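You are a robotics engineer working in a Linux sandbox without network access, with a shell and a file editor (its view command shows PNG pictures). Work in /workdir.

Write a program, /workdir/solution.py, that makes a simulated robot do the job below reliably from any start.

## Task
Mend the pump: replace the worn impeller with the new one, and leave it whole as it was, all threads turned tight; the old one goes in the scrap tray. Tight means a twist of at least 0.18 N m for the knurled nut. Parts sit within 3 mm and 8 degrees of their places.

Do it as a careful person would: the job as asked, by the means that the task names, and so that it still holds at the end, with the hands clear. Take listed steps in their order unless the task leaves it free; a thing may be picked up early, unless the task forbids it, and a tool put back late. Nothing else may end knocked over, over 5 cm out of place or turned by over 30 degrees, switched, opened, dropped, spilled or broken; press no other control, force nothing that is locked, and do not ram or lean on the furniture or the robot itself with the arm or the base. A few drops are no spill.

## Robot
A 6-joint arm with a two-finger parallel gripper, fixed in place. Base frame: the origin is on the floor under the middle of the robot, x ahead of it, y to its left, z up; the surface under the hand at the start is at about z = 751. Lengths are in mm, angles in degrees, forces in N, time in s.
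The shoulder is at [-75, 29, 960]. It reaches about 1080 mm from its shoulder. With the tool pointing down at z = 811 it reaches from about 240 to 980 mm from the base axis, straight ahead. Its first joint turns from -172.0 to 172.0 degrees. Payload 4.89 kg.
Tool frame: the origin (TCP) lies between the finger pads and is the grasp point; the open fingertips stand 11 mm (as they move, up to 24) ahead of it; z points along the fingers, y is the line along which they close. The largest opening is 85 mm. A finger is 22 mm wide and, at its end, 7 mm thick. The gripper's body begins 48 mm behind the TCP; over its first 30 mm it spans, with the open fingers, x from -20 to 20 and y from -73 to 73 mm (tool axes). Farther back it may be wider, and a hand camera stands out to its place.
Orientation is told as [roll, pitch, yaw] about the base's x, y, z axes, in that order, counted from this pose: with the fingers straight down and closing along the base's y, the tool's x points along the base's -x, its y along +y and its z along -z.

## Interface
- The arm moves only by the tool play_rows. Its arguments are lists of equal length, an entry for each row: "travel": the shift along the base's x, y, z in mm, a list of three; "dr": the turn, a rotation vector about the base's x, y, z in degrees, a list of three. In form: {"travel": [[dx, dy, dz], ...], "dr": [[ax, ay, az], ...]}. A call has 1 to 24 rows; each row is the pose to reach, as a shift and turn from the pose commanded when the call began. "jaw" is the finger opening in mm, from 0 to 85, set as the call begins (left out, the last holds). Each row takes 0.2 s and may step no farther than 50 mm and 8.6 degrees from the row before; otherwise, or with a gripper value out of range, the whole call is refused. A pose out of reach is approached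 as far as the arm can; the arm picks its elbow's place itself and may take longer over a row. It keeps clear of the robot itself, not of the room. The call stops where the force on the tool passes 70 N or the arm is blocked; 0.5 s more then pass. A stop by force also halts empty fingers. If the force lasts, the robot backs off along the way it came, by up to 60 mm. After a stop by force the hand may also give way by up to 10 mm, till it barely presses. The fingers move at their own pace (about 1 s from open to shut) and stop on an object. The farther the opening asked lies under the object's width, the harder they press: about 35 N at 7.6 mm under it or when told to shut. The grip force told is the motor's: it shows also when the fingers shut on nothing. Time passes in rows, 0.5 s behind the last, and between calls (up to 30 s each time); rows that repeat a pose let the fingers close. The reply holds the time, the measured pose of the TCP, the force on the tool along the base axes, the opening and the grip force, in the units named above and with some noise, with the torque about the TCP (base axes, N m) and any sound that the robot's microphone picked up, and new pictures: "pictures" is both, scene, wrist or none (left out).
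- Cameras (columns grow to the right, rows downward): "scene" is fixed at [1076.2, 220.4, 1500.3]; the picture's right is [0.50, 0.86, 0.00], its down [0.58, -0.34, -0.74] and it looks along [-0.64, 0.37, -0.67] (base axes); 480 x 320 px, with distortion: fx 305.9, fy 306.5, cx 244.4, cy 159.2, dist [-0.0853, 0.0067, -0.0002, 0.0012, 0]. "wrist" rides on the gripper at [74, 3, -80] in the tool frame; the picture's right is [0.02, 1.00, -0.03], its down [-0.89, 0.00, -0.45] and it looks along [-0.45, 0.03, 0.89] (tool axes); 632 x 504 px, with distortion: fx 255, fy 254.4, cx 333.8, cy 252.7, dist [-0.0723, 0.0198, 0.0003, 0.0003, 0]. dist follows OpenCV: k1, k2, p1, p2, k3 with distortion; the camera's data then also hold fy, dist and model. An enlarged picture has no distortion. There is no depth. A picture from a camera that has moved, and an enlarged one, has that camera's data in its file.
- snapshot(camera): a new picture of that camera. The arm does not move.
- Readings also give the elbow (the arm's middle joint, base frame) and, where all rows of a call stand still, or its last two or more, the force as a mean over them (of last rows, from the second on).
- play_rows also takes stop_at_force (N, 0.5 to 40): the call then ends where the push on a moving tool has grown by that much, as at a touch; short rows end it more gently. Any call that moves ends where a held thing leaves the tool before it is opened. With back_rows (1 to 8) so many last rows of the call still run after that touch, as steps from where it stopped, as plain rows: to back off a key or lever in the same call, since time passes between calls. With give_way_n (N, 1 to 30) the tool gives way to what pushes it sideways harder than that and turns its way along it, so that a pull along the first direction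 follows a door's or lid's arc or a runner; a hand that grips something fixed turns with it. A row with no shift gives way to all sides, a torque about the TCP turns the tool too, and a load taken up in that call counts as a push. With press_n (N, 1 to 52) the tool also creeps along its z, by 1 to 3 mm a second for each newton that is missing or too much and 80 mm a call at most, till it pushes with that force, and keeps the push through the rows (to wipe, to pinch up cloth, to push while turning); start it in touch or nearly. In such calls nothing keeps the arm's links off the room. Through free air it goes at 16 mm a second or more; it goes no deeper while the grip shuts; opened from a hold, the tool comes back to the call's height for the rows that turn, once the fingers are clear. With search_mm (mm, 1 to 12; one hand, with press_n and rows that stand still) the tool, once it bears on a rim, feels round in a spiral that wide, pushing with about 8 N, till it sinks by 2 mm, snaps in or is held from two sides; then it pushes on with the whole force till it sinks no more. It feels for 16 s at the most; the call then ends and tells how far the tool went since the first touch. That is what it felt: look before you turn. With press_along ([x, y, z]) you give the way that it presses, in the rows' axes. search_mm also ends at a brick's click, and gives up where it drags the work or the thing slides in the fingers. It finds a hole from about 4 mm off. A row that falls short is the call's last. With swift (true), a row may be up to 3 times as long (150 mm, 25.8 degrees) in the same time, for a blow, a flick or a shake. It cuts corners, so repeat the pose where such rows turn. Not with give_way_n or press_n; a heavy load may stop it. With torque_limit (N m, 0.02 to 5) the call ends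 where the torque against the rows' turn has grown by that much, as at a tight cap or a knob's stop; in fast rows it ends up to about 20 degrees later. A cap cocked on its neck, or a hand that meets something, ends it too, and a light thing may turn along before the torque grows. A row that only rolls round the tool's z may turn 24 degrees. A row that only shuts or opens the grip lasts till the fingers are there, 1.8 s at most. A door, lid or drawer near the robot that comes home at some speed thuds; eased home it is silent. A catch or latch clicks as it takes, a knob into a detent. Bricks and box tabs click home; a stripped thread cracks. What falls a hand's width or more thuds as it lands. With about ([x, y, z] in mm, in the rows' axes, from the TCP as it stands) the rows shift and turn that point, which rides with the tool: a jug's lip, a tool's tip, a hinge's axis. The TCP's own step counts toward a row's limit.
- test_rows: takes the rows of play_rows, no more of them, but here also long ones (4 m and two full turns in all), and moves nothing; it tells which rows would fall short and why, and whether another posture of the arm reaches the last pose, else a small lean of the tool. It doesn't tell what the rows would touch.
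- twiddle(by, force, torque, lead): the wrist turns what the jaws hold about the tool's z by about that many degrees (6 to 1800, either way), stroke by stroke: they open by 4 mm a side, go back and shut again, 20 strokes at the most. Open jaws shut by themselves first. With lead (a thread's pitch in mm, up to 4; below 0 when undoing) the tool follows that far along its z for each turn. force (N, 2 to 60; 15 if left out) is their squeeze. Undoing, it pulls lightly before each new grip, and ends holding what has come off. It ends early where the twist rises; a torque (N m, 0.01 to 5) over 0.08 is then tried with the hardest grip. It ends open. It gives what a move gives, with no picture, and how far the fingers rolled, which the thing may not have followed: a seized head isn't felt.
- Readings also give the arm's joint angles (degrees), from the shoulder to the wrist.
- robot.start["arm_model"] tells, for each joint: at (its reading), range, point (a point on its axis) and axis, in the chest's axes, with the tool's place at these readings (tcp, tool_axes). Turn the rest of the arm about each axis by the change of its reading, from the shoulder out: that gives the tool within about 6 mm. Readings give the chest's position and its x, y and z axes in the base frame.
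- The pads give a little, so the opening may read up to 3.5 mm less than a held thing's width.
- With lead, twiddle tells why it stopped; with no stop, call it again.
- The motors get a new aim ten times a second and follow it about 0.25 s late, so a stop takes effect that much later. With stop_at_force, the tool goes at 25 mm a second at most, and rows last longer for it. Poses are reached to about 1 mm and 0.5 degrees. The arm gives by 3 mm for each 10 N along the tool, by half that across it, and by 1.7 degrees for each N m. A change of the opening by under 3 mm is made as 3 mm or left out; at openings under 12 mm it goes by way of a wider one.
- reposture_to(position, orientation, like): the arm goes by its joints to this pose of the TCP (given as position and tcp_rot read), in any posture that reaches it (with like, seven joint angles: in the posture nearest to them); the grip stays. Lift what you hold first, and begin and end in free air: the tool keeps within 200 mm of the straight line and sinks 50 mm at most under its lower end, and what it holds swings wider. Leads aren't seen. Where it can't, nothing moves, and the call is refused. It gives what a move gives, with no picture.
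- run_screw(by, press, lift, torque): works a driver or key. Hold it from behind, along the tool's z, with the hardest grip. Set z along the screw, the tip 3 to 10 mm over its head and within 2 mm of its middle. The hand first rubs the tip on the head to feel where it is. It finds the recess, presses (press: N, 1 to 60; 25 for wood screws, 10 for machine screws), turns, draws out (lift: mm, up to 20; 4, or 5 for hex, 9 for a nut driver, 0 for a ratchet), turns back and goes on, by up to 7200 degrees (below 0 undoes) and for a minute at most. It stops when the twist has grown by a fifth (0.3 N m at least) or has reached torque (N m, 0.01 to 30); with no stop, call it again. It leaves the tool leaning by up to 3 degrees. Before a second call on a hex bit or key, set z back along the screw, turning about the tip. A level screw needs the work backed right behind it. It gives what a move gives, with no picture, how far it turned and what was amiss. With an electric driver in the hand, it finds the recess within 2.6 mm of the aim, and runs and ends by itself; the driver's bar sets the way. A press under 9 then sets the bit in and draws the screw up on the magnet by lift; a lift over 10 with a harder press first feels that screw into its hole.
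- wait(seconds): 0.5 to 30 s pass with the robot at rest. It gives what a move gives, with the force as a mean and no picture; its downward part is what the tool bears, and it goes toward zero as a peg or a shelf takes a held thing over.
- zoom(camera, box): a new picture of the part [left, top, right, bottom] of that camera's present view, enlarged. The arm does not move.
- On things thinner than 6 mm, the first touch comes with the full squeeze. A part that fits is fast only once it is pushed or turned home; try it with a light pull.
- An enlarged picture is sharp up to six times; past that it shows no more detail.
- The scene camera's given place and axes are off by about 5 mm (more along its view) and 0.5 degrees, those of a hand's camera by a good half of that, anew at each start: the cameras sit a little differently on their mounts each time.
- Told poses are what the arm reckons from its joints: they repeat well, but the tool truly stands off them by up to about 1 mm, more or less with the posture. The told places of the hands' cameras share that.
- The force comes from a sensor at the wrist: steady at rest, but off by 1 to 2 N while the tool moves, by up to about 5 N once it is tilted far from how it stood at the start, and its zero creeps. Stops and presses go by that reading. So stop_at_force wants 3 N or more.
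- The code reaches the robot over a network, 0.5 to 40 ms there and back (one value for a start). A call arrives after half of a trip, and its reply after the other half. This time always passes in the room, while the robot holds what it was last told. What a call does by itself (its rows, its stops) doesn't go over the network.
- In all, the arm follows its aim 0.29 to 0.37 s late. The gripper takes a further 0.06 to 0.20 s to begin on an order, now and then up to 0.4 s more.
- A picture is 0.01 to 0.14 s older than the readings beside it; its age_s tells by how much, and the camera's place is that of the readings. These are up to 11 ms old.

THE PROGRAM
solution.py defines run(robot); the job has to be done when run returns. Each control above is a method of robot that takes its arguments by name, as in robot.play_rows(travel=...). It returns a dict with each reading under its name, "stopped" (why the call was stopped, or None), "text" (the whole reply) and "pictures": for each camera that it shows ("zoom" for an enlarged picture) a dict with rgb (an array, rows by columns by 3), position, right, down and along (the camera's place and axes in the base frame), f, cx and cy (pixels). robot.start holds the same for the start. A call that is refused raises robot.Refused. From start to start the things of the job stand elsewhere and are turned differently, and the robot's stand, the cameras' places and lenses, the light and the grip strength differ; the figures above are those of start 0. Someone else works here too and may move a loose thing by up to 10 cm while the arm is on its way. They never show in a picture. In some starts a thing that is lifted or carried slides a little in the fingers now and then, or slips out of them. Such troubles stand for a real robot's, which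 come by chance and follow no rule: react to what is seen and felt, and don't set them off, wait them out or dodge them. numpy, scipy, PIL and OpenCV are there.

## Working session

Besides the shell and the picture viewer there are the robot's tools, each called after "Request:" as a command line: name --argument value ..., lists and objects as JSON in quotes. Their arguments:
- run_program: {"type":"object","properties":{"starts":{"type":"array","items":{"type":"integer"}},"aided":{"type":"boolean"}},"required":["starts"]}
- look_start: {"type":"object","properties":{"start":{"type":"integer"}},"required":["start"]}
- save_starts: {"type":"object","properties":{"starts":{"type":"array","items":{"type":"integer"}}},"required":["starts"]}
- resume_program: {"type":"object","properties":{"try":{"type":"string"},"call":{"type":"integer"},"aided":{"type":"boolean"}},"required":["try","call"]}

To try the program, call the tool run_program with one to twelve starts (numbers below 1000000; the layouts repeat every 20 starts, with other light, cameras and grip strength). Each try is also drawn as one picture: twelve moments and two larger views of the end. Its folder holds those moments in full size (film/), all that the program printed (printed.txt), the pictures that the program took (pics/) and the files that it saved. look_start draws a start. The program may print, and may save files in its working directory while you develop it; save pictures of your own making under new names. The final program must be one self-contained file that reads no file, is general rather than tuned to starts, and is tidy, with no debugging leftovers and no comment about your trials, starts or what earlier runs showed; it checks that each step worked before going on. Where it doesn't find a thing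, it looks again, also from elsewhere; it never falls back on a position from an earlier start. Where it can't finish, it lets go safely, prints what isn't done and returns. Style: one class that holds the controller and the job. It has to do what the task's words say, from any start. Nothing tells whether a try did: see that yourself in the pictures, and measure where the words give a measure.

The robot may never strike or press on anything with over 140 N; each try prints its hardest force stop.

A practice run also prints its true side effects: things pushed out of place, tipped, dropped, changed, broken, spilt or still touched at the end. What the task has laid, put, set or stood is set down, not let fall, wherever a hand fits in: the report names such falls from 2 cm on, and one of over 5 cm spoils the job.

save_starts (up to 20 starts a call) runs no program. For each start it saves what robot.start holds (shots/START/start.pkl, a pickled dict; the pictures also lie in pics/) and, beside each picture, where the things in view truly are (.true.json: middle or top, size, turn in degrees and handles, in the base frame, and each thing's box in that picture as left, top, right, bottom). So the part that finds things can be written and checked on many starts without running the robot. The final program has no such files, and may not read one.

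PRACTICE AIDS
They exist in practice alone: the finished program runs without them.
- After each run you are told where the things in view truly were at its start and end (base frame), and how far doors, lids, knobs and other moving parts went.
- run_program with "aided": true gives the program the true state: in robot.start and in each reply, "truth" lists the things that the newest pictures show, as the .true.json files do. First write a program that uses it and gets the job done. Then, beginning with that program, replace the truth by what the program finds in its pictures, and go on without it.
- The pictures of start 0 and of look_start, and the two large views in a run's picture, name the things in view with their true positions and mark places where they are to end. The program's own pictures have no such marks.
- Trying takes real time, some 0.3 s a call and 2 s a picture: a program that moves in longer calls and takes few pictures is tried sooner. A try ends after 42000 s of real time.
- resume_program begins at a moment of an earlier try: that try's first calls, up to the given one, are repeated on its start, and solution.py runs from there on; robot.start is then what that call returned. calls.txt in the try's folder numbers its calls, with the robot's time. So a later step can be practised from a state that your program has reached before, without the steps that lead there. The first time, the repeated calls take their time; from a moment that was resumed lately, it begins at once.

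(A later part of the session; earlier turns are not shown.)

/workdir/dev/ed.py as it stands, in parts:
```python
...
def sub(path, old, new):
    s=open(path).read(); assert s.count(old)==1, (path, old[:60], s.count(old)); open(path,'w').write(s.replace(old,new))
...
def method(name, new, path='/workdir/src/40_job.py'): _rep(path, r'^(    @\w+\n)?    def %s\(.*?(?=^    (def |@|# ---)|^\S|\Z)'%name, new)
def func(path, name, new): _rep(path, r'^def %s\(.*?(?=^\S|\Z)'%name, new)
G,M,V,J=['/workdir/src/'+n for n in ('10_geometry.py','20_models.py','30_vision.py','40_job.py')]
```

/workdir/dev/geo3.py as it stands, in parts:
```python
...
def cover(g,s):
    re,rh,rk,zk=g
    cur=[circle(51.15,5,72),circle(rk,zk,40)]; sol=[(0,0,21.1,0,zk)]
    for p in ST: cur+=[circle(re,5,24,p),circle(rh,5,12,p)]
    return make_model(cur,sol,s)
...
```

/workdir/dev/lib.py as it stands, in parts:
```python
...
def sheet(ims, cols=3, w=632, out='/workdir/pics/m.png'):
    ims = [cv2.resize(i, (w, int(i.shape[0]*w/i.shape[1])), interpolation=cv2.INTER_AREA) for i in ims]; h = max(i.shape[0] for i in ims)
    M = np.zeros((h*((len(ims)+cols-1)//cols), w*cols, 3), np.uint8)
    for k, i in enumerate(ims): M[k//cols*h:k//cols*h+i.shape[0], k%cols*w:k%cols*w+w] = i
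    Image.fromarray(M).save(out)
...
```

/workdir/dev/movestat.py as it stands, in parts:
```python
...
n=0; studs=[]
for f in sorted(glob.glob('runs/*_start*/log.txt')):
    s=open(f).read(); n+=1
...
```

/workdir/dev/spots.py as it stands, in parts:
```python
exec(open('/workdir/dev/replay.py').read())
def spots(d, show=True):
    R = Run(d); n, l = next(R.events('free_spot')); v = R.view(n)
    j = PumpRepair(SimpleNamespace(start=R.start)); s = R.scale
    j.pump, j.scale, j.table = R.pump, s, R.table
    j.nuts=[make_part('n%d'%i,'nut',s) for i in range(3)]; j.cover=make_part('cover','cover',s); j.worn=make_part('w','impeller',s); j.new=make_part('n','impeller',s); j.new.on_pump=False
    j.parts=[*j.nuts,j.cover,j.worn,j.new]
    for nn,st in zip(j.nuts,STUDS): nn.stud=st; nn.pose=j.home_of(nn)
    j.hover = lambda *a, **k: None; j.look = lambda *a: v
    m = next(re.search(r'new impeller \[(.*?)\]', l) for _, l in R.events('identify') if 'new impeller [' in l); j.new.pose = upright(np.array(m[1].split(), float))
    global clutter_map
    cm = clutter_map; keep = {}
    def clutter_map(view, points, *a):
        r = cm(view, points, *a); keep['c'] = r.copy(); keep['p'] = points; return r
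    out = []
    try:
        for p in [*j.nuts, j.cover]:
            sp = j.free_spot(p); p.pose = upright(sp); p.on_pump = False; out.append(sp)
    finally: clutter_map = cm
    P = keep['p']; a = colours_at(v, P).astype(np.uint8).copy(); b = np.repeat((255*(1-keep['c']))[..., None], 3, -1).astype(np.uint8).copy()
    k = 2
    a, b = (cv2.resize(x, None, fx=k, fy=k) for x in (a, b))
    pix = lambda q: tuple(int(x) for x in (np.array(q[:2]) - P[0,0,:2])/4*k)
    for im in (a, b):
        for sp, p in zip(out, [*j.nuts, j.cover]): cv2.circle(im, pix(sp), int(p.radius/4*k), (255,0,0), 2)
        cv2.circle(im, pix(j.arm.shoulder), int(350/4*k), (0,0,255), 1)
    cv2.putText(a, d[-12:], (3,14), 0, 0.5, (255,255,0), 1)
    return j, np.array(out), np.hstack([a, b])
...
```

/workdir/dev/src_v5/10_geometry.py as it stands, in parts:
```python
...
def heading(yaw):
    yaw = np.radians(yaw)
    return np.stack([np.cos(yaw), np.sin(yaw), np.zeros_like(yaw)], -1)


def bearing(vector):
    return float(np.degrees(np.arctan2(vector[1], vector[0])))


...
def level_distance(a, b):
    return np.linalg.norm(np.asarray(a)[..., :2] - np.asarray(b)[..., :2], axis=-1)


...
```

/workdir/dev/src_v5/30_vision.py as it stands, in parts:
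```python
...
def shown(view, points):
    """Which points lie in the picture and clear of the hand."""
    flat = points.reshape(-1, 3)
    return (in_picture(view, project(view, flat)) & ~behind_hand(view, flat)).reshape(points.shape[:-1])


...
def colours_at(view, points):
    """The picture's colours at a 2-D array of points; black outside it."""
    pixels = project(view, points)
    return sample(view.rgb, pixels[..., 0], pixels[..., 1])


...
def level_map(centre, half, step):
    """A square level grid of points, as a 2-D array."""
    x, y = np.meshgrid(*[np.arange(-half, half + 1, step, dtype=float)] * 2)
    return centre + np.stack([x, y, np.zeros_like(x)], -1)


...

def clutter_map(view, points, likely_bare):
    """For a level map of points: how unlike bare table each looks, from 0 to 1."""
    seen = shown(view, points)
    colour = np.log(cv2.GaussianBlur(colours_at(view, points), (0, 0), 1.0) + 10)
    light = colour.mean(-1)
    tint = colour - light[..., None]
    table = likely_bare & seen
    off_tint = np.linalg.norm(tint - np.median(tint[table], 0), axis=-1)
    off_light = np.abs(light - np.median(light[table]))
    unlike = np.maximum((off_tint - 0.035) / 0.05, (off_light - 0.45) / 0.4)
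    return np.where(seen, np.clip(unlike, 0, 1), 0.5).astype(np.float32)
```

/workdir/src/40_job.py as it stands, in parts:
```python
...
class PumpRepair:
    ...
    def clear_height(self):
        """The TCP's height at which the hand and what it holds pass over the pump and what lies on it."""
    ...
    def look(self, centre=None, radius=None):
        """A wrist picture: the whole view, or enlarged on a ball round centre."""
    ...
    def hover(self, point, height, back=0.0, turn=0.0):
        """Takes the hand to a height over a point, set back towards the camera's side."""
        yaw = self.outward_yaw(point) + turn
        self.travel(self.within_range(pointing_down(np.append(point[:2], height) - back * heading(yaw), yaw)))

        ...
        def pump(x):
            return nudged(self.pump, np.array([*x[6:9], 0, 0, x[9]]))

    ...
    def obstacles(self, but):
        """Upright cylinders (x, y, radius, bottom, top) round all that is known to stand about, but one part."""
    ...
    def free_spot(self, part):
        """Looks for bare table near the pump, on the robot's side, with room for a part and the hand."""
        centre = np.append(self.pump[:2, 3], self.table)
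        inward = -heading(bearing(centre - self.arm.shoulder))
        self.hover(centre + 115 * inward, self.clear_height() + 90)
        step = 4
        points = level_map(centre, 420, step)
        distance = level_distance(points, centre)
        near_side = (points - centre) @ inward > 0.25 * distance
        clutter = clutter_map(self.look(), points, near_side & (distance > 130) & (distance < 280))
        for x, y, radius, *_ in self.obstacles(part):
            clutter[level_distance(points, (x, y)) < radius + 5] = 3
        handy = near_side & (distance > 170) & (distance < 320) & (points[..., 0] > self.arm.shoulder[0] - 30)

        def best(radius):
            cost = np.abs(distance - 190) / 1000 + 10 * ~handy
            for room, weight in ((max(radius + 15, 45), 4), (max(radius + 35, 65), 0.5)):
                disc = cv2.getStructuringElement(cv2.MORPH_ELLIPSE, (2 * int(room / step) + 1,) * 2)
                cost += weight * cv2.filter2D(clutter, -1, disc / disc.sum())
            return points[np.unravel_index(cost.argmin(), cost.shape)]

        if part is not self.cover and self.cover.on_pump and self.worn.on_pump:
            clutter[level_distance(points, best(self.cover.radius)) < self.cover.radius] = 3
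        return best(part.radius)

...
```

View /workdir/pics/m1.png

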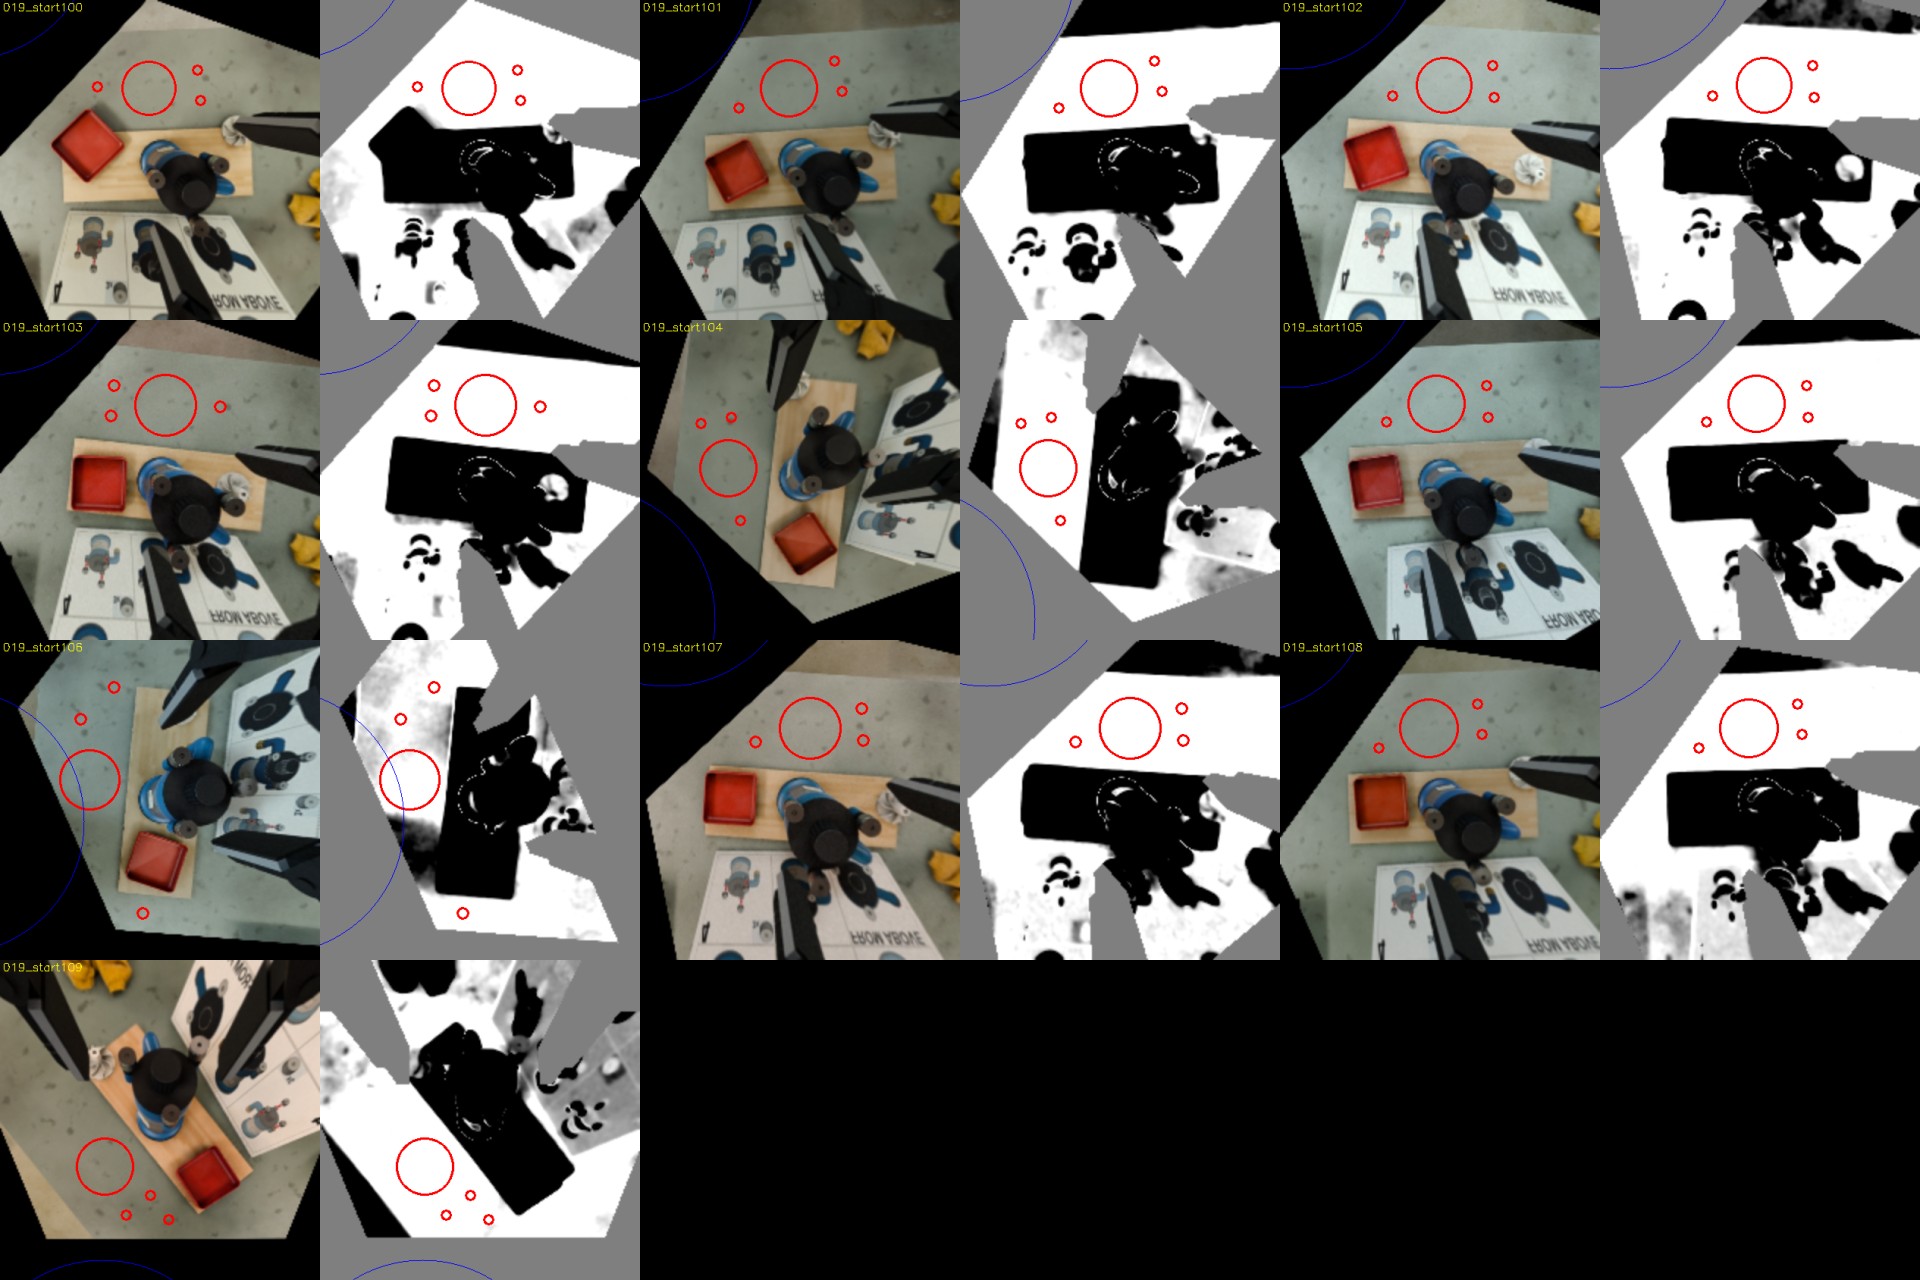

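View /workdir/pics/m2.png

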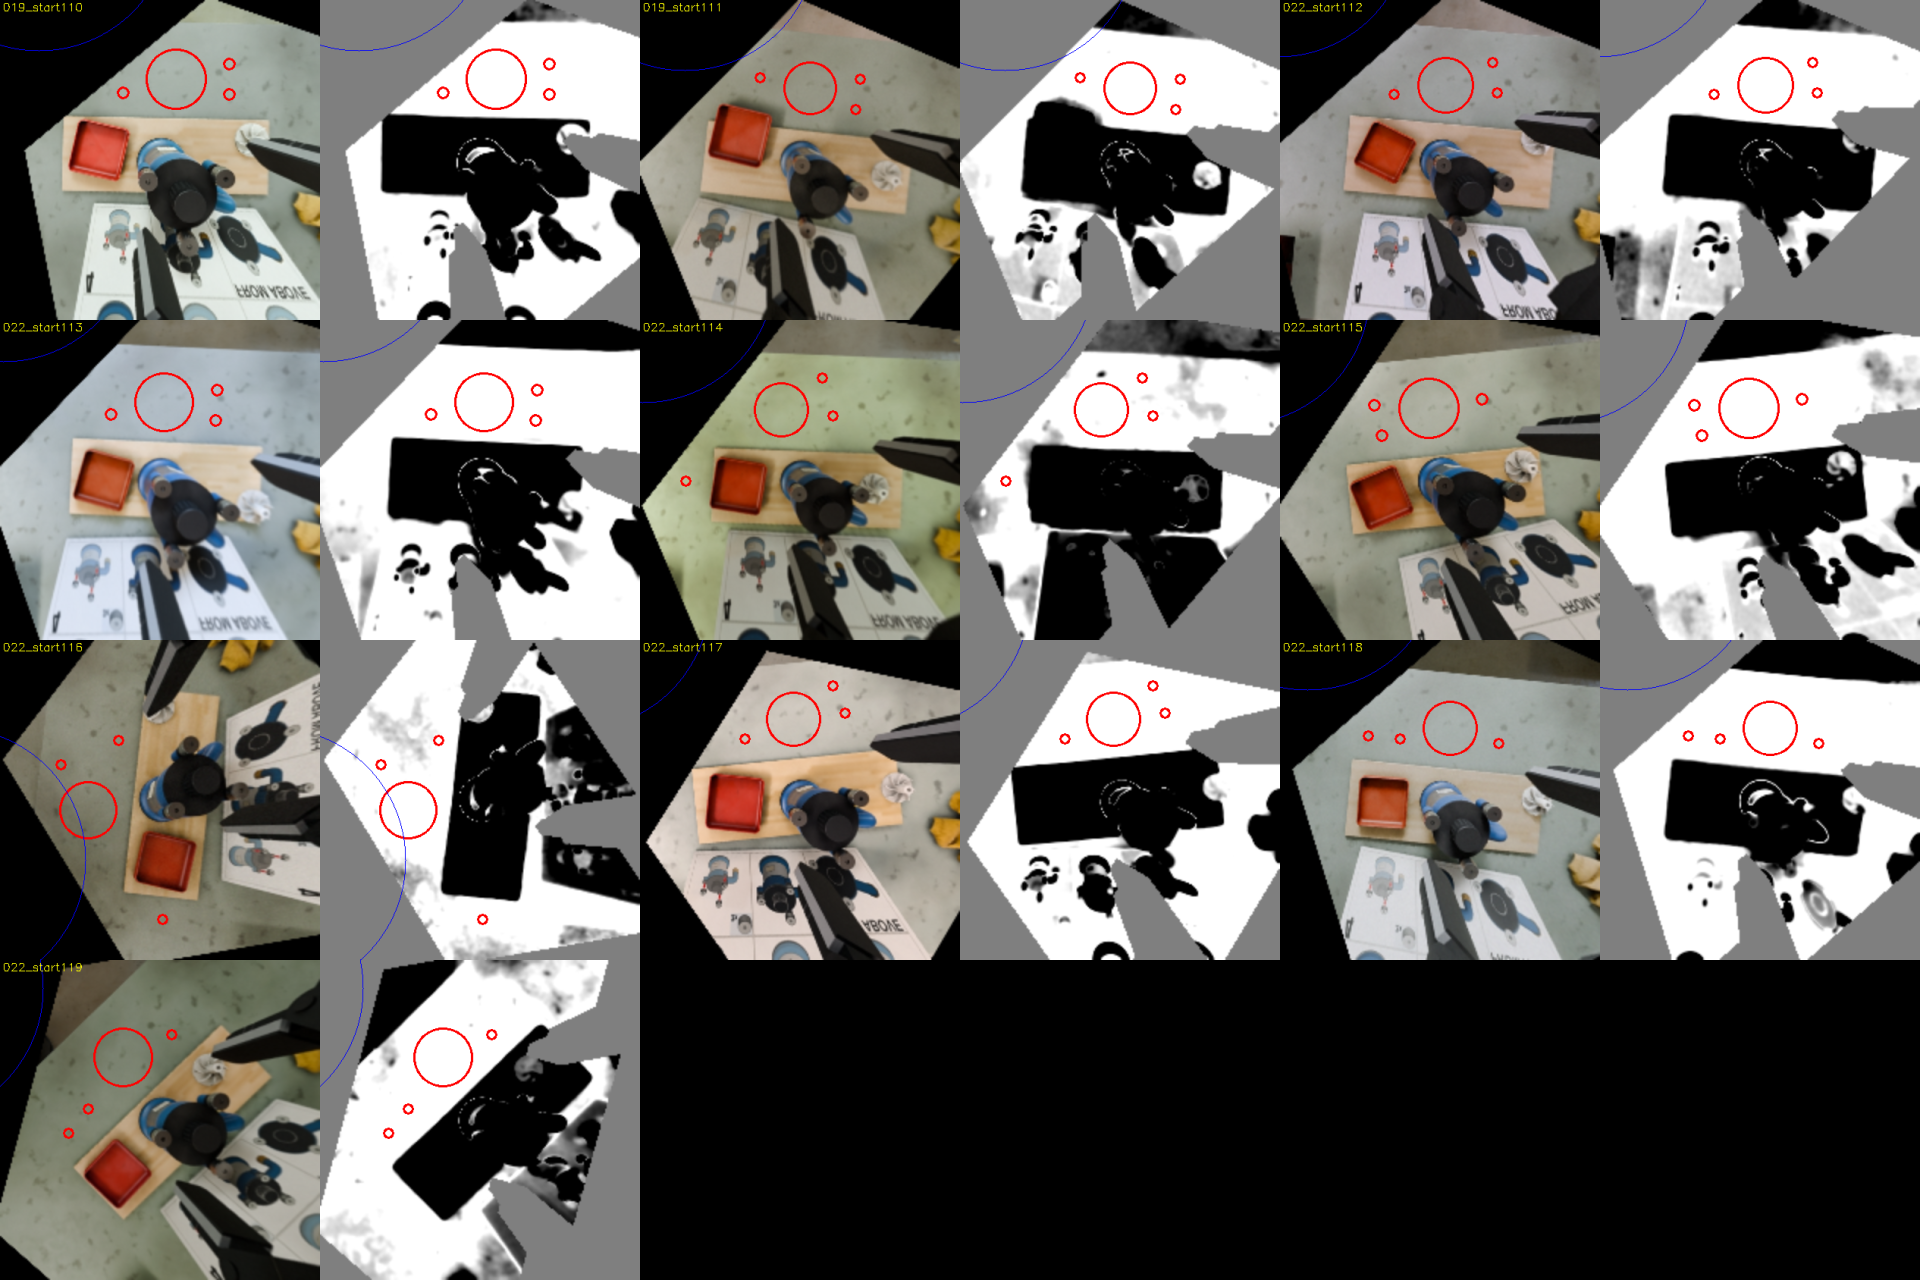

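```bash
cd /workdir && cat dev/ed.py && python3 - <<'E'
import sys; sys.path.insert(0,'/workdir/dev')
from ed import *
func(V,'clutter_map','''def clutter_map(view, points, likely_bare):
    """For a level map of points: how unlike bare table each looks, from 0 to 1; gradual tints count as light."""
    seen = shown(view, points)
    colour = np.log(cv2.GaussianBlur(colours_at(view, points), (0, 0), 1.0) + 10)
    colour -= np.median(colour[likely_bare & seen], 0)
    light = colour.mean(-1, keepdims=True)
    tint = colour - light
    tint -= np.median(tint[likely_bare & seen], 0)
    cast = 0
    for _ in range(8):
        unlike = np.maximum((np.linalg.norm(tint - cast, axis=-1) - 0.035) / 0.05, (np.abs(light[..., 0]) - 0.45) / 0.4)
        bare = np.dstack([seen & (unlike < 0.2)] * 3).astype(np.float32)
        cast = cv2.GaussianBlur(tint * bare, (0, 0), 6) / (cv2.GaussianBlur(bare, (0, 0), 6) + 0.02)
    return np.where(seen, np.clip(unlike, 0, 1), 0.5).astype(np.float32)
''')
sub(J,'''        handy = near_side & (distance > 170) & (distance < 320) & (points[..., 0] > self.arm.shoulder[0] - 30)

        def best(radius):
            cost = np.abs(distance - 190) / 1000 + 10 * ~handy
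''','''        reach, to_edge = level_distance(points, self.arm.shoulder), (centre - points) @ self.pump[:3, 1]
        handy = near_side & (np.abs(distance - 245) < 75) & (reach > 340) & (points[..., 0] > self.arm.shoulder[0] - 30)
        detour = np.abs(distance - 190) + 2 * np.maximum(to_edge - 160, 0) + np.maximum(450 - reach, 0)

        def best(radius):
            cost = detour / 1000 + 10 * ~handy
''')
E
python3 dev/spots.py runs/026_start146 runs/023_start126 runs/019_start106 runs/022_start116 runs/022_start114 runs/022_start117 runs/019_start100 runs/019_start111 runs/019_start109 runs/022_start119 runs/019_start104 runs/022_start115
```

```text
import re
def sub(path, old, new):
    s=open(path).read(); assert s.count(old)==1, (path, old[:60], s.count(old)); open(path,'w').write(s.replace(old,new))
def _rep(path, pattern, new):
    s=open(path).read(); m=re.search(pattern, s, re.S|re.M); assert m, pattern
    tail=m.group(0)[len(m.group(0).rstrip('\n')):]
    open(path,'w').write(s[:m.start()]+(new.strip('\n')+tail if new else '')+s[m.end():])
def method(name, new, path='/workdir/src/40_job.py'): _rep(path, r'^(    @\w+\n)?    def %s\(.*?(?=^    (def |@|# ---)|^\S|\Z)'%name, new)
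def func(path, name, new): _rep(path, r'^def %s\(.*?(?=^\S|\Z)'%name, new)
G,M,V,J=['/workdir/src/'+n for n in ('10_geometry.py','20_models.py','30_vision.py','40_job.py')]
runs/026_start146 shoulder [393. 392. 518. 443.] pump [171. 189. 314. 243.]
runs/023_start126 shoulder [396. 388. 560. 450.] pump [174. 190. 312. 252.]
runs/019_start106 shoulder [395. 384. 549. 435.] pump [179. 172. 319. 232.]
runs/022_start116 shoulder [396. 398. 390. 473.] pump [189. 171. 247. 190.]
runs/022_start114 shoulder [654. 595. 593. 505.] pump [190. 306. 191. 190.]
runs/022_start117 shoulder [642. 589. 602. 737.] pump [178. 207. 251. 216.]
runs/019_start100 shoulder [637. 692. 785. 730.] pump [170. 320. 318. 192.]
runs/019_start111 shoulder [613. 577. 412. 491.] pump [173. 316. 250. 188.]
runs/019_start109 shoulder [690. 494. 587. 553.] pump [179. 262. 319. 190.]
runs/022_start119 shoulder [671. 564. 720. 552.] pump [188. 247. 250. 190.]
runs/019_start104 shoulder [491. 508. 478. 618.] pump [190. 191. 212. 190.]
runs/022_start115 shoulder [704. 495. 580. 553.] pump [172. 247. 311. 190.]
```

View /workdir/pics/m.png

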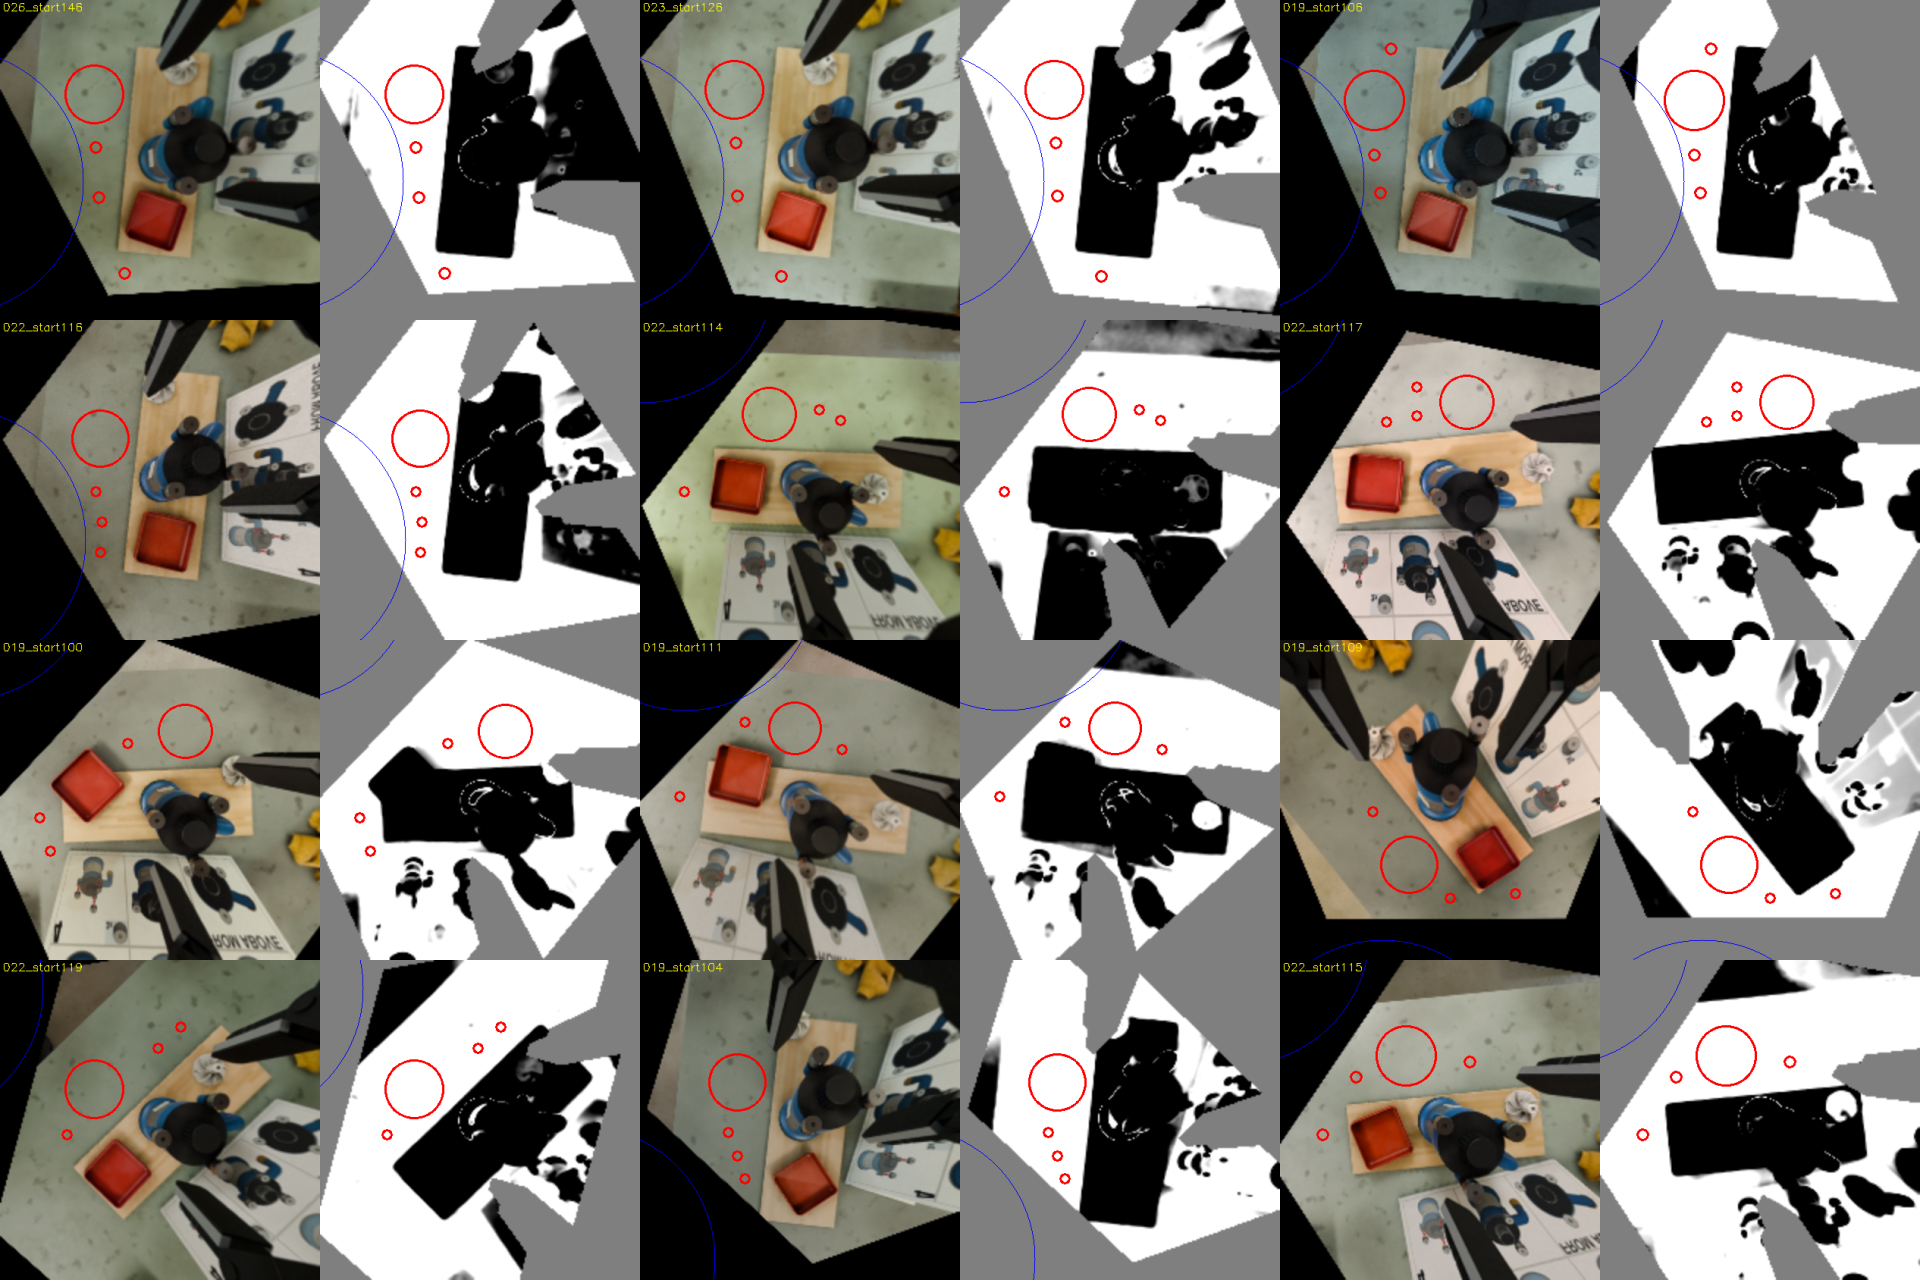

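```bash
cd /workdir && python3 - <<'E'
import sys; sys.path.insert(0,'/workdir/dev')
from ed import *
func(V,'clutter_map','''def clutter_map(view, points, likely_bare):
    """For a level map of points: how unlike bare table each looks, from 0 to 1, whatever cast the light gives it."""
    seen = shown(view, points)
    colour = np.log(cv2.GaussianBlur(colours_at(view, points), (0, 0), 1.0) + 10)
    light = colour.mean(-1)
    tint = colour - light[..., None]
    tint -= np.median(tint[likely_bare & seen], 0)
    light -= np.median(light[likely_bare & seen])
    cast = 0
    for _ in range(8):
        unlike = np.maximum((np.linalg.norm(tint - cast, axis=-1) - 0.035) / 0.05, (np.abs(light) - 0.45) / 0.4)
        bare = np.dstack([seen & (unlike < 0.2)] * 3).astype(np.float32)
        cast = cv2.GaussianBlur(tint * bare, (0, 0), 6) / (cv2.GaussianBlur(bare, (0, 0), 6) + 0.02)
    return np.where(seen, np.clip(unlike, 0, 1), 0.5).astype(np.float32)
''')
method('free_spot','''    def free_spot(self, part):
        """Looks for bare table in front of the pump, off the table's edge and the robot, with room for a part."""
        centre = np.append(self.pump[:2, 3], self.table)
        inward = -heading(bearing(centre - self.arm.shoulder))
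        self.hover(centre + 115 * inward, self.clear_height() + 90)
        step = 4
        points = level_map(centre, 420, step)
        distance, reach = level_distance(points, centre), level_distance(points, self.arm.shoulder)
        front = (centre - points) @ self.pump[:3, 1]
        near_side = ((points - centre) @ inward > 0.25 * distance) & (front > 40)
        clutter = clutter_map(self.look(), points, near_side & (distance > 130) & (distance < 280))
        for x, y, radius, *_ in self.obstacles(part):
            clutter[level_distance(points, (x, y)) < radius + 5] = 3
        handy = (near_side & (distance > 170) & (distance < 320) & (front < 250) & (reach > 340)
                 & (points[..., 0] > self.arm.shoulder[0] - 30))
        detour = np.abs(distance - 190) + 2 * np.maximum(front - 160, 0) + np.maximum(450 - reach, 0)

        def best(radius):
            cost = detour / 1000 + 10 * ~handy
            for room, weight in ((max(radius + 15, 45), 4), (max(radius + 35, 65), 0.5)):
                disc = cv2.getStructuringElement(cv2.MORPH_ELLIPSE, (2 * int(room / step) + 1,) * 2)
                cost += weight * cv2.filter2D(clutter, -1, disc / disc.sum())
            return points[np.unravel_index(cost.argmin(), cost.shape)]

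        if part is not self.cover and self.cover.on_pump and self.worn.on_pump:
            clutter[level_distance(points, best(self.cover.radius)) < self.cover.radius] = 3
        return best(part.radius)
''')
E
cat > dev/spots_all.py <<'E'
__name__='x'
exec(open('/workdir/dev/spots.py').read())
from multiprocessing import Pool
res=[]
for d in sorted(glob.glob('runs/0[12][0-9]_start*')):
    if int(d[5:8]) < 17 or not os.path.exists(d+'/log.txt'): continue
    try: j,o,im = spots(d)
    except Exception as e: print(d, repr(e)[:60]); continue
    D = level_distance(o[:,None], o[None]) + 1000*np.eye(4)
    res.append((d, level_distance(o, j.arm.shoulder).min(), level_distance(o, j.arm.shoulder).max(), ((j.pump[:3,3]-o)@j.pump[:3,1]).max(), D[:3,:3].min(), D[3].min()-j.cover.radius, im))
A=np.array([r[1:6] for r in res]); print(len(res)); print(A.min(0), A.max(0), np.median(A,0))
pick = list(dict.fromkeys([*np.argsort(A[:,0])[:2], *np.argsort(-A[:,1])[:2], *np.argsort(-A[:,2])[:3], *np.argsort(A[:,3])[:3], *np.argsort(A[:,4])[:3]]))[:12]
sheet([res[i][-1] for i in pick], cols=3, w=640)
E
time python3 dev/spots_all.py
```

```text
runs/027_start146 StopIteration()
74
[384.44 472.56 159.19  62.61  50.12] [606.97 785.09 249.42 246.45  84.07] [504.87 701.79 195.79  76.52  62.36]
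real	0m28.917s
user	0m28.804s
sys	0m0.288s
```

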